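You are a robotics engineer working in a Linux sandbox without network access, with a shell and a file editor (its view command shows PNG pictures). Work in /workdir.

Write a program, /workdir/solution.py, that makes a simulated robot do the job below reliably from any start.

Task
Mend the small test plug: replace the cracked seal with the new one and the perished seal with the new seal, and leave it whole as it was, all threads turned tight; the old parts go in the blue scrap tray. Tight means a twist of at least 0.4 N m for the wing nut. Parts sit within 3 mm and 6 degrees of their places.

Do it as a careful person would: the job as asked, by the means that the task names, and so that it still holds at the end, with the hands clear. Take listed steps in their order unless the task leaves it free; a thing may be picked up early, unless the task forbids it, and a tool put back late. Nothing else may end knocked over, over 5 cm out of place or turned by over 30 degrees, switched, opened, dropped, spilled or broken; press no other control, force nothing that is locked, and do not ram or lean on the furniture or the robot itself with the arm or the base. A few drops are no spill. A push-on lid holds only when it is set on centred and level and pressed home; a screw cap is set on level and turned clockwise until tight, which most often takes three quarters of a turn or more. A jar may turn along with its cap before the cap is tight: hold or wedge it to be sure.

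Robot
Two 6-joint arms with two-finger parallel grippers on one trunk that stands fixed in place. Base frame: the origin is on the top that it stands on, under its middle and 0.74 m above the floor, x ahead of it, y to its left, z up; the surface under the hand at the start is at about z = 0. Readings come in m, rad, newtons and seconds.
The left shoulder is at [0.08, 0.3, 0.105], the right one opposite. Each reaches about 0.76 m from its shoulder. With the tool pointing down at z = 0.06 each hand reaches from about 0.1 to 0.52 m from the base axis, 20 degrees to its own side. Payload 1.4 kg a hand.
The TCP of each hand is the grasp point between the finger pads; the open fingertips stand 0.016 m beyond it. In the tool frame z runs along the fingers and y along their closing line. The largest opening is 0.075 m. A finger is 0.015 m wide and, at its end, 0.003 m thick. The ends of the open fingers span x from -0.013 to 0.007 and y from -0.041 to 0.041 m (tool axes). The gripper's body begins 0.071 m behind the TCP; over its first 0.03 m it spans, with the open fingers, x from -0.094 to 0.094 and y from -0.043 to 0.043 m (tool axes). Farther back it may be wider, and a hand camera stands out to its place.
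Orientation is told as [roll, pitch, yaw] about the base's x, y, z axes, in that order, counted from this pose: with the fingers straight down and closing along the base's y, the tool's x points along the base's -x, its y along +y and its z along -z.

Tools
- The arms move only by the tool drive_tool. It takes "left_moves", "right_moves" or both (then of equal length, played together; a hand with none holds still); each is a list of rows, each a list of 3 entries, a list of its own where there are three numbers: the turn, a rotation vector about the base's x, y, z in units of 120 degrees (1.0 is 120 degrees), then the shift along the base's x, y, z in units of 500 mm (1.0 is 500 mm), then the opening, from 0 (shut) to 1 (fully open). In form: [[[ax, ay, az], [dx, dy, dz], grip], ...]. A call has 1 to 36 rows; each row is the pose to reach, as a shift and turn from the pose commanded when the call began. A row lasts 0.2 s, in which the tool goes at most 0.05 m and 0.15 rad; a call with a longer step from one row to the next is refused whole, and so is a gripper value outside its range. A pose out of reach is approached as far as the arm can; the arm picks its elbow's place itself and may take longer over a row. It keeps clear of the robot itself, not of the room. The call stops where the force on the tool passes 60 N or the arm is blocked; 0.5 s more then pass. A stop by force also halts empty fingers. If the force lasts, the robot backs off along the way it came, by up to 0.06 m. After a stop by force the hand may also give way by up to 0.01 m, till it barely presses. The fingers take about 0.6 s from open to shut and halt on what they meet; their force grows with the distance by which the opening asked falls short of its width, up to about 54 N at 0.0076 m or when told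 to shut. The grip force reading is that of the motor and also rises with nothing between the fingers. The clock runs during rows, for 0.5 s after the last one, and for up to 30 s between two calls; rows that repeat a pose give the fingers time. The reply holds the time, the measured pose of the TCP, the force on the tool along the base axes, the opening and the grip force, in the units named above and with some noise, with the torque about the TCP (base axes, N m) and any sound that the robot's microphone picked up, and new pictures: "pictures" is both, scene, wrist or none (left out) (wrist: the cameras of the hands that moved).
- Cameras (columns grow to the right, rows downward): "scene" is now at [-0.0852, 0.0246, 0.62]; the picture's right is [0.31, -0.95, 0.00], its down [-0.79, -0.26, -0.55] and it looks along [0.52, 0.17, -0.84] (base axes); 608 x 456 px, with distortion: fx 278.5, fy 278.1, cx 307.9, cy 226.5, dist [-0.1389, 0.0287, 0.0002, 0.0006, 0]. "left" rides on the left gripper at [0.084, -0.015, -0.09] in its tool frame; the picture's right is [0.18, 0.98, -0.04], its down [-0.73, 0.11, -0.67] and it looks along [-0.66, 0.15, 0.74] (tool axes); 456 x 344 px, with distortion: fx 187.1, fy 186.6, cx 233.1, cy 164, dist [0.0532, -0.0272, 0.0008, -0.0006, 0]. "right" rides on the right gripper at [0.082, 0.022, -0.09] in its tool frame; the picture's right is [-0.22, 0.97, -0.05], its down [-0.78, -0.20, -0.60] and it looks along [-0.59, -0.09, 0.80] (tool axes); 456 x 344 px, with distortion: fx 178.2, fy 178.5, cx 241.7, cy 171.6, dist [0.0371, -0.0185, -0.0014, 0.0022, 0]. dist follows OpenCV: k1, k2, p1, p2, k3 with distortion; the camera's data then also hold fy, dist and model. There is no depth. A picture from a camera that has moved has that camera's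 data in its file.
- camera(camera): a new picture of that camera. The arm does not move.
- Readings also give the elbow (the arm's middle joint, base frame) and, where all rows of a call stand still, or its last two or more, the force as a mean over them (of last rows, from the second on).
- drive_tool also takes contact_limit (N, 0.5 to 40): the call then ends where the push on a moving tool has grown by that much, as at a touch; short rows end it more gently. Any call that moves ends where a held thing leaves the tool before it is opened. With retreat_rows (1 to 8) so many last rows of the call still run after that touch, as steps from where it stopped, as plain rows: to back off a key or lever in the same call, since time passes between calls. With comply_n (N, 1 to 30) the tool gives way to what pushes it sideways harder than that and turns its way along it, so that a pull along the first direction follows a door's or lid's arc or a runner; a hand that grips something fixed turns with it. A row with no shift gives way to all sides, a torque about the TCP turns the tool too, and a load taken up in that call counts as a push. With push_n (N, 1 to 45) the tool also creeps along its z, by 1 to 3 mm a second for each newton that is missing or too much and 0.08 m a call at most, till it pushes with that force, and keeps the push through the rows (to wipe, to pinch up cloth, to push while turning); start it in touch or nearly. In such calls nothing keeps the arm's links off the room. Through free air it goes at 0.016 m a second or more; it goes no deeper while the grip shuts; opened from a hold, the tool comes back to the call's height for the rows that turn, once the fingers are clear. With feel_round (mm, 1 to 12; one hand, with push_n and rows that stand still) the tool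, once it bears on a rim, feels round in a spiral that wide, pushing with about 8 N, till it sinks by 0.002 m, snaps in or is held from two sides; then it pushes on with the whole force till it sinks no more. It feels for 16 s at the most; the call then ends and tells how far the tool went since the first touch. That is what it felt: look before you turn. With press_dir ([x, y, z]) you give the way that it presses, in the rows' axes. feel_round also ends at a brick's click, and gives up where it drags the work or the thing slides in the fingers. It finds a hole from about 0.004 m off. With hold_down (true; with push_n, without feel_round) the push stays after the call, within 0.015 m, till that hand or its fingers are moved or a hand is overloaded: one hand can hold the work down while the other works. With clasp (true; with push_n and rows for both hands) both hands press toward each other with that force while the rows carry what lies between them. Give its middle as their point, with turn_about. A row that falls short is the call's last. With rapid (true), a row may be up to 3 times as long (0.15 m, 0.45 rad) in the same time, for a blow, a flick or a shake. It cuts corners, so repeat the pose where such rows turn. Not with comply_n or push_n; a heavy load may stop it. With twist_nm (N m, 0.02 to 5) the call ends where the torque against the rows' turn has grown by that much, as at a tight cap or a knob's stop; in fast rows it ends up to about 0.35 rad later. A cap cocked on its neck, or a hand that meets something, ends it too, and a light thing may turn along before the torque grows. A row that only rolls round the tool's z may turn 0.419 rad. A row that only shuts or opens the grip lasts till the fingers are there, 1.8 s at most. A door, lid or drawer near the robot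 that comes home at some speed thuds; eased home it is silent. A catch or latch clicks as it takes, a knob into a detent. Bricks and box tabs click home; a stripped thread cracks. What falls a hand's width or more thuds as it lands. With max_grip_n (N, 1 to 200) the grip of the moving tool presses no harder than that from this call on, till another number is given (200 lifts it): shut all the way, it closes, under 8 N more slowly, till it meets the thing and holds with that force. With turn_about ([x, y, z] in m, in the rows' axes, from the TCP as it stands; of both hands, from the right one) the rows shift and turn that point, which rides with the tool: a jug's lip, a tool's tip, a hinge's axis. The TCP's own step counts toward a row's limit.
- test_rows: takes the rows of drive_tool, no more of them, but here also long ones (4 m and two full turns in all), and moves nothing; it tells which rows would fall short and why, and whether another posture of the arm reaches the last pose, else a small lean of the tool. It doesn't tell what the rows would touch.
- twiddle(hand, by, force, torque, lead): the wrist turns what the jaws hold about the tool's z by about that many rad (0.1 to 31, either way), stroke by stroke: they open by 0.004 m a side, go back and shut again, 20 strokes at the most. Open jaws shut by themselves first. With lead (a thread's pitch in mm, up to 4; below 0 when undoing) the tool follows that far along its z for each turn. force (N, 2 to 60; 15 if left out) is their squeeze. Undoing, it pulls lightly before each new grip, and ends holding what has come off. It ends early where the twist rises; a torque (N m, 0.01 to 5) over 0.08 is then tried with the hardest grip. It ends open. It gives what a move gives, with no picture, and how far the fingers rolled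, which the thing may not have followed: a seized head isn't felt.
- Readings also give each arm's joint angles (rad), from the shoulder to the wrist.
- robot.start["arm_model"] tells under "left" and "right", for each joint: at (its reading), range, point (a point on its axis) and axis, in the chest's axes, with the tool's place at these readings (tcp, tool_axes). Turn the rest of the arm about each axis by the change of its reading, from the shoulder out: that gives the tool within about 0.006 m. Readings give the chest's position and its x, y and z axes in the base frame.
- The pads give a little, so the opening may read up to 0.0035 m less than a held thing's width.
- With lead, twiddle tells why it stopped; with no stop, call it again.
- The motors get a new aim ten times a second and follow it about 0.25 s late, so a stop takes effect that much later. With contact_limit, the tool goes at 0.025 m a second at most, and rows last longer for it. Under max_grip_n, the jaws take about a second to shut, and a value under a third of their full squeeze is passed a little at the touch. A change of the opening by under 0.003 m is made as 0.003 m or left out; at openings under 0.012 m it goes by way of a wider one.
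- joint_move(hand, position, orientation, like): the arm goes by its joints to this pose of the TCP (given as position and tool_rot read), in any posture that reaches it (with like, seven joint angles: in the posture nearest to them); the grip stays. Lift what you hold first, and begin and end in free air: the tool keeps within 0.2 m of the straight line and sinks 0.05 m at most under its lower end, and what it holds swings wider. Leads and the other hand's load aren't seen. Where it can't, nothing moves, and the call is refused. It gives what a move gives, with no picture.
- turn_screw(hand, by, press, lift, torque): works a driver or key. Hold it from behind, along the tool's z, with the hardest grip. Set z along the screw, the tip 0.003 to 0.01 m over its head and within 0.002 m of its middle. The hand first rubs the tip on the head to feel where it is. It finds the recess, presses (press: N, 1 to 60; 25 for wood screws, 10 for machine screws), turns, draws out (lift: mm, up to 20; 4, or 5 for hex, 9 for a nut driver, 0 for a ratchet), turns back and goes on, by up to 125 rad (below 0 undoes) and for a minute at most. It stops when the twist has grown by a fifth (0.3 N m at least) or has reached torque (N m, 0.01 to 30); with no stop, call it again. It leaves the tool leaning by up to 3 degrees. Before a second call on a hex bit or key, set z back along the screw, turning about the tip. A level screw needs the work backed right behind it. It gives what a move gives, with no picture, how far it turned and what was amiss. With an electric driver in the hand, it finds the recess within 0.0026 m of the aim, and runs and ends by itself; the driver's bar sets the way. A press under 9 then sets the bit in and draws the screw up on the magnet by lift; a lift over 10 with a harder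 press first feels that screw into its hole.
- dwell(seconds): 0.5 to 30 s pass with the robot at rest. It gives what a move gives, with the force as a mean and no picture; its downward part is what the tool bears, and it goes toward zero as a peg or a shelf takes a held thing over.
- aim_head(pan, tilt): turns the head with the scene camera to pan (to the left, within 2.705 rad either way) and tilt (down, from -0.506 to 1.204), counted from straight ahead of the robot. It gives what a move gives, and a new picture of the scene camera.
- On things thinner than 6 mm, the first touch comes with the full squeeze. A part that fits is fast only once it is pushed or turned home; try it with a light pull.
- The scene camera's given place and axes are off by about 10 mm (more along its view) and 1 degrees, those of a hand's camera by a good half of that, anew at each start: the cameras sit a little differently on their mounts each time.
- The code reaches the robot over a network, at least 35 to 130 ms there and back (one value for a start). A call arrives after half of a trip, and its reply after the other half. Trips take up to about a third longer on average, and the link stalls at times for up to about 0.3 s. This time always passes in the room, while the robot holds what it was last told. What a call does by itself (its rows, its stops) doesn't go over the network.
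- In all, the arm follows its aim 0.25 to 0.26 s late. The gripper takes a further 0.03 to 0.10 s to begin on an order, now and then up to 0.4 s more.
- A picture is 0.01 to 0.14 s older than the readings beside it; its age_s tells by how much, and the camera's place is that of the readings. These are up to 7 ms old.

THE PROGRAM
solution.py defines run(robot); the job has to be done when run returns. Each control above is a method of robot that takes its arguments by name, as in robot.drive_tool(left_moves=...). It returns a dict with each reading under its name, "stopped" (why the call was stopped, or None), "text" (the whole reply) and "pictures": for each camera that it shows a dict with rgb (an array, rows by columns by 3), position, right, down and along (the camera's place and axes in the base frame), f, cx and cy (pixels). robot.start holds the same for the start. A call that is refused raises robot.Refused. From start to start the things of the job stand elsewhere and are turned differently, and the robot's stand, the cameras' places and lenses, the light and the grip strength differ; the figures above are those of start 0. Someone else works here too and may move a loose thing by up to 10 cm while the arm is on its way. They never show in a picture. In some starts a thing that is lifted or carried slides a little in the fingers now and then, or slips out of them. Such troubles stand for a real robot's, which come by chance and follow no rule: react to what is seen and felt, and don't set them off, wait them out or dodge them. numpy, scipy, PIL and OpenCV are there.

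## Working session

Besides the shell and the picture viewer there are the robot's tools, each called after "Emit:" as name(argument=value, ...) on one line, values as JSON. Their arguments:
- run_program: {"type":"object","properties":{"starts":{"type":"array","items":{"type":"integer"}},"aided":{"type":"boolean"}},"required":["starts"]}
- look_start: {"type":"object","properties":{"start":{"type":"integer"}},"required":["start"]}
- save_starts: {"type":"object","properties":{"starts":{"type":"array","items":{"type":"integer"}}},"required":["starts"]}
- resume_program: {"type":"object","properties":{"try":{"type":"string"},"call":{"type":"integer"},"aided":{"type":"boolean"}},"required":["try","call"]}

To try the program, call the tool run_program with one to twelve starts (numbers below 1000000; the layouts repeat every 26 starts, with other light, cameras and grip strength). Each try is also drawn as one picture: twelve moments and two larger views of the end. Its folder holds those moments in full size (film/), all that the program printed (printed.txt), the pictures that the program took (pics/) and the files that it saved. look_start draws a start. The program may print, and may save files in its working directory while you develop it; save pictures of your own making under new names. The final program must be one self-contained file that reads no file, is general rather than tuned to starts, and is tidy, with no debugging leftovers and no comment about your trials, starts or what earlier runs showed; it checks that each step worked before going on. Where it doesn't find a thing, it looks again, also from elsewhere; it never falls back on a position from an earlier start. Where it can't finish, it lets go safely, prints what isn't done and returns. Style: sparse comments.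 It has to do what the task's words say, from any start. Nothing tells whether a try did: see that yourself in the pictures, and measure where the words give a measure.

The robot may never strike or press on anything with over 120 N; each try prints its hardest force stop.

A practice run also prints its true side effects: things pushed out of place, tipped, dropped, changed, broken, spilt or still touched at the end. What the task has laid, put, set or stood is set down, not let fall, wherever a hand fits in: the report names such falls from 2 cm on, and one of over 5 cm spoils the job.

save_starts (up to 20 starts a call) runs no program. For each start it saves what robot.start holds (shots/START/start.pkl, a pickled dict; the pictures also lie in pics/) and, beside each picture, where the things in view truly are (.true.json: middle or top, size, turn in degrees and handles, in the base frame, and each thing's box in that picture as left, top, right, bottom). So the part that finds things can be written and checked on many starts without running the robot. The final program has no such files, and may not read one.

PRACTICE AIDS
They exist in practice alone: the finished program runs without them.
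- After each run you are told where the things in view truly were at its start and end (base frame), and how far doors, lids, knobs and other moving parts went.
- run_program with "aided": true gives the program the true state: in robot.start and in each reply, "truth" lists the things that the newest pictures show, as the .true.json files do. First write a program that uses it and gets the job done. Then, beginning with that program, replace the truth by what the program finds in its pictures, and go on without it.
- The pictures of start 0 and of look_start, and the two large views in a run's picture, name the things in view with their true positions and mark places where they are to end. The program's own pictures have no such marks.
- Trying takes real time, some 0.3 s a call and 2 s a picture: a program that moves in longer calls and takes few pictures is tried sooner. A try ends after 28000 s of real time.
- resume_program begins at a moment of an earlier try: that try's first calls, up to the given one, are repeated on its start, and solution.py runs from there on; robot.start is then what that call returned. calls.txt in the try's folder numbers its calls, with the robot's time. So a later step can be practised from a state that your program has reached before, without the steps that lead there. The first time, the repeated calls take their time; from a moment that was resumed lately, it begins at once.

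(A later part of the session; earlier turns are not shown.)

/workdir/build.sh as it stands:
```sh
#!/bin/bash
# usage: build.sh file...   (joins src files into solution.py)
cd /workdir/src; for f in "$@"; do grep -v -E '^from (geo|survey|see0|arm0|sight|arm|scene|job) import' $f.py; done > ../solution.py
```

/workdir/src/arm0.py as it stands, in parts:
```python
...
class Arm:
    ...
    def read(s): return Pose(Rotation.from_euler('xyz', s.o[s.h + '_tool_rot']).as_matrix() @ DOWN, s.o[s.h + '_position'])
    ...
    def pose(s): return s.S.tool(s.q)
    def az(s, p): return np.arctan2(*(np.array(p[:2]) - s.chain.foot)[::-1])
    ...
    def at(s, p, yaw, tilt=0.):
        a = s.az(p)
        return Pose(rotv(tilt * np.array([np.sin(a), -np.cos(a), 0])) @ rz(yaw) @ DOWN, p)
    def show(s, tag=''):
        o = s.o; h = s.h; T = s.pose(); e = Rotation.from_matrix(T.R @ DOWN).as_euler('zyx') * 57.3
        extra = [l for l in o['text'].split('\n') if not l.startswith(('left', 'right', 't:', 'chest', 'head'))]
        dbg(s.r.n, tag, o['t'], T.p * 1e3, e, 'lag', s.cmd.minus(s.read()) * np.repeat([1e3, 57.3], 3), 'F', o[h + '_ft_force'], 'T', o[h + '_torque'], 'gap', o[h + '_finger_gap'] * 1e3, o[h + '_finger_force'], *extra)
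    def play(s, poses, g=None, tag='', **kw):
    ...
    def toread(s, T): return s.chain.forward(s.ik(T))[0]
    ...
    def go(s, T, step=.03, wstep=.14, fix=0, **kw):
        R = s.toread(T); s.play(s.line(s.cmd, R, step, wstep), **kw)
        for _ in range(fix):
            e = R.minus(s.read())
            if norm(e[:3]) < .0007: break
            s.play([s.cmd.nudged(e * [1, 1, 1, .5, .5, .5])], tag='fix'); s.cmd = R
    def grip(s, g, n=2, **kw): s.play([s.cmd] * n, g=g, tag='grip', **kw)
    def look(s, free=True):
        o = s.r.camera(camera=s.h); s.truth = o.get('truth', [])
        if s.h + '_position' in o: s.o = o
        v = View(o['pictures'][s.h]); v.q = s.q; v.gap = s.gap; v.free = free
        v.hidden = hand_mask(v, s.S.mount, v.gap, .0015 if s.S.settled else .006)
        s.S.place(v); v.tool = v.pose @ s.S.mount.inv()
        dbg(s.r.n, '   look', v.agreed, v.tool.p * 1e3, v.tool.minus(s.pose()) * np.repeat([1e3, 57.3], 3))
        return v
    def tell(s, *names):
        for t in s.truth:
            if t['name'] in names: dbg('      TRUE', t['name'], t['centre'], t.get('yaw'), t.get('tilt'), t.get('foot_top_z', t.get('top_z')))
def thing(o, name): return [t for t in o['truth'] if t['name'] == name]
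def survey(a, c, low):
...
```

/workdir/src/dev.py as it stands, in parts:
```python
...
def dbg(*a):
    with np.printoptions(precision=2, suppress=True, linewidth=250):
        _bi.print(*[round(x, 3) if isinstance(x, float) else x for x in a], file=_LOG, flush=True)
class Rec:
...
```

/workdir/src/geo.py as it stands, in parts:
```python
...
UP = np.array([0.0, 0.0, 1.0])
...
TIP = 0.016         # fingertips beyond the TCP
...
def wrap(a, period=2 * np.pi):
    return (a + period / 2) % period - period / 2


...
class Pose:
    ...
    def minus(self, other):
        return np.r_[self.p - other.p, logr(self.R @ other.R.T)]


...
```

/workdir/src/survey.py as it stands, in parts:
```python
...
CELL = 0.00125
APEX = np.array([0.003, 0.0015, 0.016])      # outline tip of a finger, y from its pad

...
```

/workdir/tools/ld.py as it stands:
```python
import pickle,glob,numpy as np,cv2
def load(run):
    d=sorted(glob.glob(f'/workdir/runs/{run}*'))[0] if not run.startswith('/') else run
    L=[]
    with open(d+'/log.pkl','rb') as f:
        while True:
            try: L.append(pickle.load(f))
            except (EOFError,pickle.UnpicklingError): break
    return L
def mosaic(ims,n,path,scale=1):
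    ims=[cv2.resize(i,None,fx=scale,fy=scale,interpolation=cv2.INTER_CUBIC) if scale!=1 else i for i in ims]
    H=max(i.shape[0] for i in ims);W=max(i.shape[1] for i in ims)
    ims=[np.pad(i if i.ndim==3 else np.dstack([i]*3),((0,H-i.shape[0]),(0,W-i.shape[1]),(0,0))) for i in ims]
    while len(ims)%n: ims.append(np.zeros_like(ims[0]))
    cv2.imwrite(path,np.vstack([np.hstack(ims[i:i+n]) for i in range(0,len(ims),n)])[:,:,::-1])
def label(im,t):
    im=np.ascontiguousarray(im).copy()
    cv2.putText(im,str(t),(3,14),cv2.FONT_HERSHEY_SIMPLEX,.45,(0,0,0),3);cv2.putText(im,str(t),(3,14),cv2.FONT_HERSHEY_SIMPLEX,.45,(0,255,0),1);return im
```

```bash
cd /workdir; sed -i 's/APEX = np.array(\[0.003, 0.0015, 0.016\])/APEX = np.array([0.003, 0.0015, 0.0178])/' src/survey.py
python3 - <<'E'
s=open('/workdir/src/arm0.py').read()
s=s.replace("        dbg(s.r.n, tag, o['t'], T.p * 1e3, e, 'lag', s.cmd.minus(s.read()) * np.repeat([1e3, 57.3], 3),","        if tag not in ('', 'fix'): dbg(s.r.n, tag, (T.p * 1e3).round(1), e.round(1), 'lag', (s.cmd.minus(s.read()) * np.repeat([1e3, 57.3], 3)).round(1),")
s=s.replace("        dbg(s.r.n, '   look'","        if s.S.settled and v.agreed < 60: dbg(s.r.n, '   look'").replace("*extra)","*[l[:150] for l in extra])")
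open('/workdir/src/arm0.py','w').write(s)
E
cat > src/e4.py <<'E'
def run(robot):
    robot = Rec(robot); a = Arm(robot, 'left')
    c = np.array(thing(robot.start, 'wing nut')[0]['centre']); low = np.array([.27, .28, 0])
    top, ang, t = survey(a, c, low); s = top[2] / .123; az = a.az(top)
    P = lambda z: np.r_[top[:2], z]
    yaw = az - 1.57 + wrap(ang - az + 1.57, np.pi)
    z = .1049 * s + TIP + .0015
    for k in range(14):
        a.go(a.at(P(.175), az, .03), g=.6); a.go(a.at(P(.17), yaw, .0), fix=1)
        a.go(a.at(P(z), yaw), step=.015, fix=1)
        a.grip(0., max_grip_n=45.)
        a.play([a.toread(a.at(P(z + .001 * i / 24), yaw + np.pi * i / 24)) for i in range(1, 25)], tag='turn')
        z0 = a.pose().p[2]; z += .001
        a.go(a.at(P(z + .008), yaw + np.pi), step=.002, tag='pull'); a.look(False); a.tell('wing nut', 'test plug body')
        if a.pose().p[2] > z0 + .004: break
        a.go(a.at(P(z), yaw + np.pi)); a.play([a.cmd] * 2, g=.6); a.go(a.at(P(.175), yaw + np.pi))
    a.go(a.at(P(.175), yaw + np.pi), step=.005, tag='lift'); a.look(); a.tell('wing nut', 'test plug body')
    a.go(a.at(P(.175), az, .05)); a.look()
    spots = [np.array([x, y, 0]) for x, y in ((.28, .29), (.21, .26), (.28, .37), (.21, .34), (.35, .39))]
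    def park(p):
        a.go(a.at(p + UP * .17, 0, .05)); a.go(a.at(p + UP * .03, 0)); a.look(); a.go(a.at(p + UP * .015, 0), step=.003, tag='down')
        a.grip(1., 3); a.go(a.at(p + UP * .07, 0)); a.look(); a.go(a.at(p + UP * .17, 0, .05))
    park(spots[0])
    for name, foot, spot in zip(('pressure plate', 'perished seal', 'yellow spacer', 'cracked seal'), (.0949, .0824, .0724, .060), spots[1:]):
        dbg(name)
        a.go(a.at(P(.165), az, .03), fix=1); a.look(); a.tell(name)
        z = foot * s + TIP + .002
        a.go(a.at(P(z), az), step=.015, fix=2, tag='at'); a.look()
        a.grip(0., max_grip_n=12.); a.look(False)
        for dz in (.01, .02, .035):
            if z + dz < .16: a.go(a.at(P(z + dz), az), step=.004, tag='lift')
        a.go(a.at(P(.16), az), step=.004, tag='lift'); a.look(); a.tell(name, 'test plug body')
        park(spot)
    a.go(a.at(P(.165), az, .03), fix=1); a.look()
    a.go(a.at(P(.1) - .07 * np.array([np.cos(az), np.sin(az), 0]) + UP * .07, az, .3)); a.look()
    a.go(a.at(P(.1) - .07 * np.array([np.cos(az), np.sin(az), 0]), az, .4)); a.look()
E
./build.sh geo survey see0 dev arm0 e4
```

```text
(no output)
```

Emit:
run_program(starts=[0], aided=true)

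```text
start 0: the program crashed; ended at 287 s after 166 calls; force stops 1, the hardest at 60 N; side effects: the hand isn't clear of tp nut; tp nut was turned back after it was tightened; picture: runs/006_start0/film.png
truly, at the start (base frame, m): new seal middle [0.264, 0.053, 0.007]; yellow spacer middle [0.318, 0.148, 0.082], turned -139.0 degrees; new seal middle [0.204, 0.156, 0.007]; pressure plate middle [0.318, 0.148, 0.105], turned -139.0 degrees; wing nut middle [0.318, 0.148, 0.127], turned -139.0 degrees; cracked seal middle [0.318, 0.148, 0.07]; perished seal middle [0.318, 0.148, 0.093]; blue scrap tray inside top [0.436, 0.279, 0.004], turned -158.0 degrees; blue scrap tray middle [0.436, 0.279, 0.016], turned -158.0 degrees; test plug body middle [0.318, 0.148, 0.081], turned -139.0 degrees; leaflet middle [0.475, -0.131, 0.137], turned -136.0 degrees
truly, at the end (base frame, m): new seal middle [0.264, 0.053, 0.007]; yellow spacer middle [0.318, 0.148, 0.082], turned -110.0 degrees; new seal middle [0.204, 0.156, 0.007]; pressure plate middle [0.317, 0.148, 0.106], turned -119.0 degrees; wing nut middle [0.317, 0.148, 0.132], turned -48.0 degrees; cracked seal middle [0.318, 0.148, 0.07]; perished seal middle [0.319, 0.148, 0.094]; blue scrap tray inside top [0.436, 0.279, 0.004], turned -158.0 degrees; test plug body middle [0.317, 0.148, 0.081], turned -138.0 degrees; blue scrap tray middle [0.436, 0.279, 0.016], turned -158.0 degrees; leaflet middle [0.475, -0.131, 0.137], turned -136.0 degrees
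Traceback (most recent call last):
  File "solution.py", line 589, in run
    a.go(a.at(P(.175), az, .03), g=.6); a.go(a.at(P(.17), yaw, .0), fix=1)
                                        ~~~~^^^^^^^^^^^^^^^^^^^^^^^^^^^^^^
  File "solution.py", line 552, in go
    s.play([s.cmd.nudged(e * [1, 1, 1, .5, .5, .5])], tag='fix'); s.cmd = R
    ~~~~~~^^^^^^^^^^^^^^^^^^^^^^^^^^^^^^^^^^^^^^^^^^^^^^^^^^^^^^
  File "solution.py", line 539, in play
    s.o = s.r.drive_tool(**{s.h + '_moves': rows}, **kw); s.cmd = part[-1]
          ~~~~~~~~~~~~~~^^^^^^^^^^^^^^^^^^^^^^^^^^^^^^^^
  File "solution.py", line 502, in f
    out = getattr(s._r, name)(**kw); s.n += 1
Refused: row 1 steps farther than a row can; nothing moved
```

```bash
cd /workdir; d=$(ls -d runs/*_start0 | tail -1); cat $d/trace.txt; cd tools; python3 -c "
from ld import *
L=load('/workdir/$d')
ims=[label(o['pictures']['left']['rgb'][30:270,110:350],i) for i,(n,k,o,t) in enumerate(L) if 'left' in o.get('pictures',{})]
mosaic(ims[-32:],8,'../view/a.png')
"
```

```text
x [-1.45  2.32 -0.87 -0.37 -0.27 -0.01 -0.    0.17  0.32 -0.99  0.15 -2.25 -0.86  0.13 -0.74] [ 0.52  0.49 -0.46 -0.09]
plug [319.97 149.67 129.42] [319.25 149.25 110.62  41.54] [0.07 0.14 0.07 0.14 0.11 0.11]
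      TRUE wing nut [0.318, 0.148, 0.127] -139.0 0 [0.11, 0.144]
      TRUE test plug body [0.318, 0.148, 0.081] -139.0 0 [0.032, 0.13]
      TRUE leaflet [0.475, -0.131, 0.137] -136.0 0 [0.0, 0.274]
27 grip [320.1 150.2 128.2] [-138.4    0.4   -0.1] lag [-0.3 -0.5 -0.6  0.2 -0.3 -0. ] F [0.4, -0.1, -0.1] T [0.03, 0.09, 0.04] gap 30.4 42.6
28 turn [319.9 150.7 130.2] [40.8  0.1  0.1] lag [-0.2 -0.4 -1.3 -0.1 -0.1  0.7] F [0.2, -0.2, 1.3] T [-0.03, -0.2, -0.03] gap 30.4 43.5
29 pull [319.2 150.6 130.6] [41.   0.3  0.3] lag [ 0.3 -0.7  6.7 -0.3 -0.4  0.6] F [-2.0, 1.1, -4.8] T [-0.09, -0.03, -0.03] gap 30.4 43.5
      TRUE wing nut [0.318, 0.148, 0.128] 41.0 0 [0.111, 0.145]
      TRUE test plug body [0.318, 0.148, 0.081] -136.0 0 [0.032, 0.13]
39 grip [319.6 149.9 128.3] [-138.7    0.4    0.2] lag [ 0.4 -0.4  0.3 -0.1 -0.3  0.2] F [0.4, -0.1, 0.2] T [0.07, 0.11, -0.02] gap 30.8 42.0
40 turn [321.  150.4 130. ] [40.8  0.3 -0. ] lag [-0.6 -0.6 -0.2  0.  -0.3  0.8] F [-1.6, 0.6, 0.2] T [-0.05, -0.13, 0.0] gap 30.8 41.7
41 pull [319.4 150.3 130.6] [40.9  0.8  0.2] lag [ 0.  -0.6  7.5 -0.1 -0.7  0.7] F [-0.8, 1.1, -3.9] T [-0.1, 0.0, -0.03] gap 30.8 41.8
      TRUE wing nut [0.319, 0.148, 0.13] -140.0 1 [0.113, 0.147]
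      TRUE test plug body [0.318, 0.148, 0.081] -136.0 1 [0.032, 0.13]
50 grip [320.1 149.4 129.4] [-138.7    0.2    0.2] lag [-0.1 -0.2  0.5 -0.3 -0.2  0.1] F [0.5, 0.1, -0.6] T [-0.01, 0.05, 0.01] gap 30.4 43.1
51 turn [320.6 150.2 131.4] [40.5  0.4  0.1] lag [-0.4 -0.2 -0.3 -0.  -0.5  1.1] F [-0.8, -0.5, 1.6] T [-0.13, -0.21, -0.05] gap 30.4 43.3
52 pull [319.6 150.2 131.6] [40.9  0.7  0.2] lag [ 0.3 -0.2  7.4 -0.2 -0.7  0.7] F [-1.6, 0.6, -3.8] T [-0.12, 0.0, -0.03] gap 30.4 42.9
      TRUE wing nut [0.318, 0.148, 0.131] 39.0 1 [0.114, 0.148]
      TRUE test plug body [0.318, 0.148, 0.081] -136.0 1 [0.032, 0.13]
62 grip [320.  150.1 130.8] [-138.4    0.1    0.1] lag [ 0.3 -0.4  0.2 -0.1 -0.2 -0. ] F [-0.7, -0.2, 0.7] T [-0.06, -0.15, 0.01] gap 30.4 41.3
63 turn [320.5 150.2 132.2] [40.6 -0.1  0.1] lag [-0.4 -0.3 -0.1 -0.2  0.   0.9] F [2.1, 1.0, 2.2] T [-0.12, -0.04, -0.07] gap 30.4 41.5
64 pull [319.1 150.7 132.6] [40.9  0.3  0.3] lag [ 0.7 -1.1  7.4 -0.3 -0.2  0.7] F [-1.1, 0.4, -6.6] T [-0.09, 0.02, -0.02] gap 30.4 41.1
      TRUE wing nut [0.318, 0.148, 0.132] -142.0 0 [0.115, 0.149]
      TRUE test plug body [0.318, 0.148, 0.081] -136.0 0 [0.032, 0.13]
74 grip [319.6 150.4 131.6] [-138.6    0.     0.1] lag [ 0.5 -0.5 -0.2  0.1  0.   0.1] F [-0.7, 1.1, 0.5] T [0.01, 0.01, -0.02] gap 30.4 42.5
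75 turn [319.7 149.4 133.6] [40.4  0.5  0.6] lag [ 0.2  0.4 -0.9 -0.5 -0.4  1.1] F [-0.6, 2.4, 0.9] T [-0.24, -0.09, -0.07] gap 30.4 43.1
76 pull [320.4 150.1 134.2] [40.8  0.9  0.7] lag [-0.5 -0.5  6.5 -0.6 -0.9  0.8] F [-1.1, 0.4, -2.8] T [-0.06, -0.07, -0.06] gap 30.4 43.1
      TRUE wing nut [0.319, 0.147, 0.133] 37.0 1 [0.116, 0.15]
      TRUE test plug body [0.318, 0.148, 0.081] -136.0 1 [0.032, 0.13]
85 grip [319.4 149.9 132.5] [-138.7    0.1    0.2] lag [ 0.3 -0.1  0.2 -0.2 -0.1  0.2] F [-1.0, 0.4, 0.5] T [0.07, 0.09, 0.01] gap 30.4 42.3
86 turn [320.1 150.2 134.3] [40.3  0.3  0. ] lag [-0.1 -0.2 -0.5  0.1 -0.4  1.2] F [0.3, -0.3, 3.5] T [-0.06, -0.21, -0.07] gap 30.4 42.0
87 pull [319.6 150.4 134.7] [40.5  0.9  0.2] lag [ 0.2 -0.2  7.1 -0.1 -0.8  1.1] F [-5.1, 1.8, -5.6] T [-0.11, -0.11, -0.01] gap 30.4 42.3
      TRUE wing nut [0.319, 0.148, 0.134] -147.0 1 [0.117, 0.151]
      TRUE test plug body [0.318, 0.148, 0.081] -136.0 1 [0.032, 0.13]
97 grip [319.5 149.7 133.5] [-138.7    0.1    0.1] lag [ 0.4  0.1  0.3 -0.  -0.1  0.2] F [0.7, 0.0, 0.5] T [-0.1, -0.07, 0.02] gap 30.4 42.7
98 turn [321.5 150.4 135.5] [40.7  0.2  0.2] lag [-1.2 -0.9 -0.6 -0.2 -0.2  0.8] F [3.3, -0.8, 1.2] T [-0.07, 0.01, -0.09] gap 30.4 41.7
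99 pull [320.5 150.8 135.2] [40.7  0.8  0.5] lag [-0.9 -0.8  7.4 -0.4 -0.7  0.8] F [-1.5, 0.8, -3.1] T [-0.08, -0.02, -0.07] gap 30.4 42.2
      TRUE wing nut [0.318, 0.148, 0.135] 33.0 1 [0.118, 0.152]
      TRUE test plug body [0.318, 0.148, 0.081] -136.0 1 [0.032, 0.13]
109 grip [319.5 149.6 134.8] [-138.6   -0.     0. ] lag [ 0.3 -0.1 -0.  -0.1  0.   0.1] F [1.5, 0.1, 0.9] T [0.11, 0.13, -0.03] gap 30.8 40.6
110 turn [319.7 148.4 136.7] [40.6  0.2  0.4] lag [ 0.5  1.2 -0.6 -0.5 -0.4  1. ] F [1.4, 1.2, 2.8] T [-0.26, -0.11, -0.1] gap 30.8 41.3
111 pull [319.4 149.8 136.6] [40.8  1.   0.7] lag [ 0.3  0.3  6.9 -0.6 -0.9  0.6] F [-2.6, 0.1, -3.9] T [-0.07, -0.05, -0.06] gap 30.8 40.8
      TRUE wing nut [0.319, 0.147, 0.136] -157.0 1 [0.119, 0.153]
      TRUE test plug body [0.318, 0.148, 0.081] -137.0 1 [0.032, 0.13]
121 grip [347.5 158.9 159.4] [-137.9  -11.1    2. ] lag [-28.   -9.5 -22.7  -2.   11.1  -0.3] F [-4.4, 0.7, 24.5] T [-0.01, 0.06, -0.06] gap 0.0 10.7
122 turn [339.7 162.2 124.4] [42.  -8.6 -0.8] lag [-20.1 -12.5  12.9   0.9   8.6  -0.6] F [1.4, 4.1, 12.4] T [0.06, -0.07, -0.05] gap 0.0 11.0
123 pull [339.7 162.1 125.1] [42.2 -8.2 -0.7] lag [-19.6 -12.2  20.5   0.8   8.1  -0.6] F [1.6, 3.1, 7.5] T [0.08, -0.01, -0.02] gap 0.0 10.9
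      TRUE wing nut [0.317, 0.148, 0.134] -25.0 0 [0.117, 0.151]
      TRUE test plug body [0.317, 0.148, 0.081] -139.0 0 [0.032, 0.13]
133 grip [328.6 141.4 149.2] [-139.1   -4.    -2.6] lag [ -8.2   8.  -11.6   2.6   4.    0.5] F [-0.8, -0.9, 11.2] T [-0.14, 0.2, 0.02] gap 8.2 41.4
134 turn [331.1 155.3 151.3] [-66.6  -5.2  -1.9] lag [ -8.8  -6.5 -13.   -1.3   5.7 108.1] F [-0.8, 0.2, 0.1] T [0.02, 0.03, -0.03] gap 0.0 0.1 stopped in row 10 (left hand): the held thing left the tool; the commanded pose is now the measured one
135 pull [324.5 147.1 148. ] [41.7 -2.6 -1.4] lag [-4.5  2.3 -1.7  1.4  2.5 -0.2] F [-0.4, -0.6, 1.0] T [0.03, 0.02, -0.06] gap 0.0 0.1
      TRUE wing nut [0.317, 0.148, 0.134] -44.0 0 [0.117, 0.151]
      TRUE test plug body [0.317, 0.148, 0.081] -138.0 0 [0.032, 0.13]
145 grip [334.1 167.3 159.1] [-137.4   -7.3    4.6] lag [-14.8 -18.  -20.6  -4.6   7.4  -0.7] F [-1.9, 1.9, 21.6] T [-0.03, 0.09, -0.03] gap 0.0 3.2
146 turn [337.7 135.1 158.7] [ 40.6 -11.1  -6.9] lag [-17.7  14.8 -19.    6.8  11.    0.2] F [-2.7, 2.9, 21.1] T [0.17, -0.18, -0.02] gap 0.0 3.5
147 pull [337.  135.1 160.1] [ 40.9 -10.7  -7.2] lag [-17.2  14.6 -13.1   7.1  10.7  -0.2] F [-2.5, 2.8, 18.7] T [0.13, -0.16, 0.0] gap 0.0 3.6
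      TRUE wing nut [0.321, 0.145, 0.133] -23.0 3 [0.114, 0.152]
      TRUE test plug body [0.319, 0.147, 0.082] -139.0 3 [0.031, 0.132]
157 grip [338.7 137.4 160. ] [-139.6   -7.5   -4.1] lag [-19.3  12.2 -20.6   4.1   7.6   0.9] F [-2.4, -1.6, 17.6] T [-0.15, 0.05, 0.0] gap 0.0 21.3
158 turn [324.2 153.2 147.8] [-31.1  -5.1  -4.6] lag [-2.  -3.5 -7.6  2.3  7.2 72.4] F [1.0, -0.4, -0.6] T [0.02, -0.03, 0.01] gap 0.0 0.1 stops so far: 1, the hardest at 60 N stopped in row 16 (left hand): the force on the tool passed its limit at 60 N (the readings are from after the stop); the commanded pose is now the me
159 pull [323.3 147.4 145.8] [41.4 -0.4 -0.7] lag [-3.1  2.1  2.2  0.6  0.4  0.2] F [2.0, -0.3, 0.7] T [0.01, -0.04, -0.05] gap 0.0 0.0 stops so far: 1, the hardest at 60 N
      TRUE wing nut [0.318, 0.148, 0.132] -29.0 0 [0.115, 0.149]
      TRUE test plug body [0.318, 0.148, 0.081] -138.0 0 [0.032, 0.13]
```

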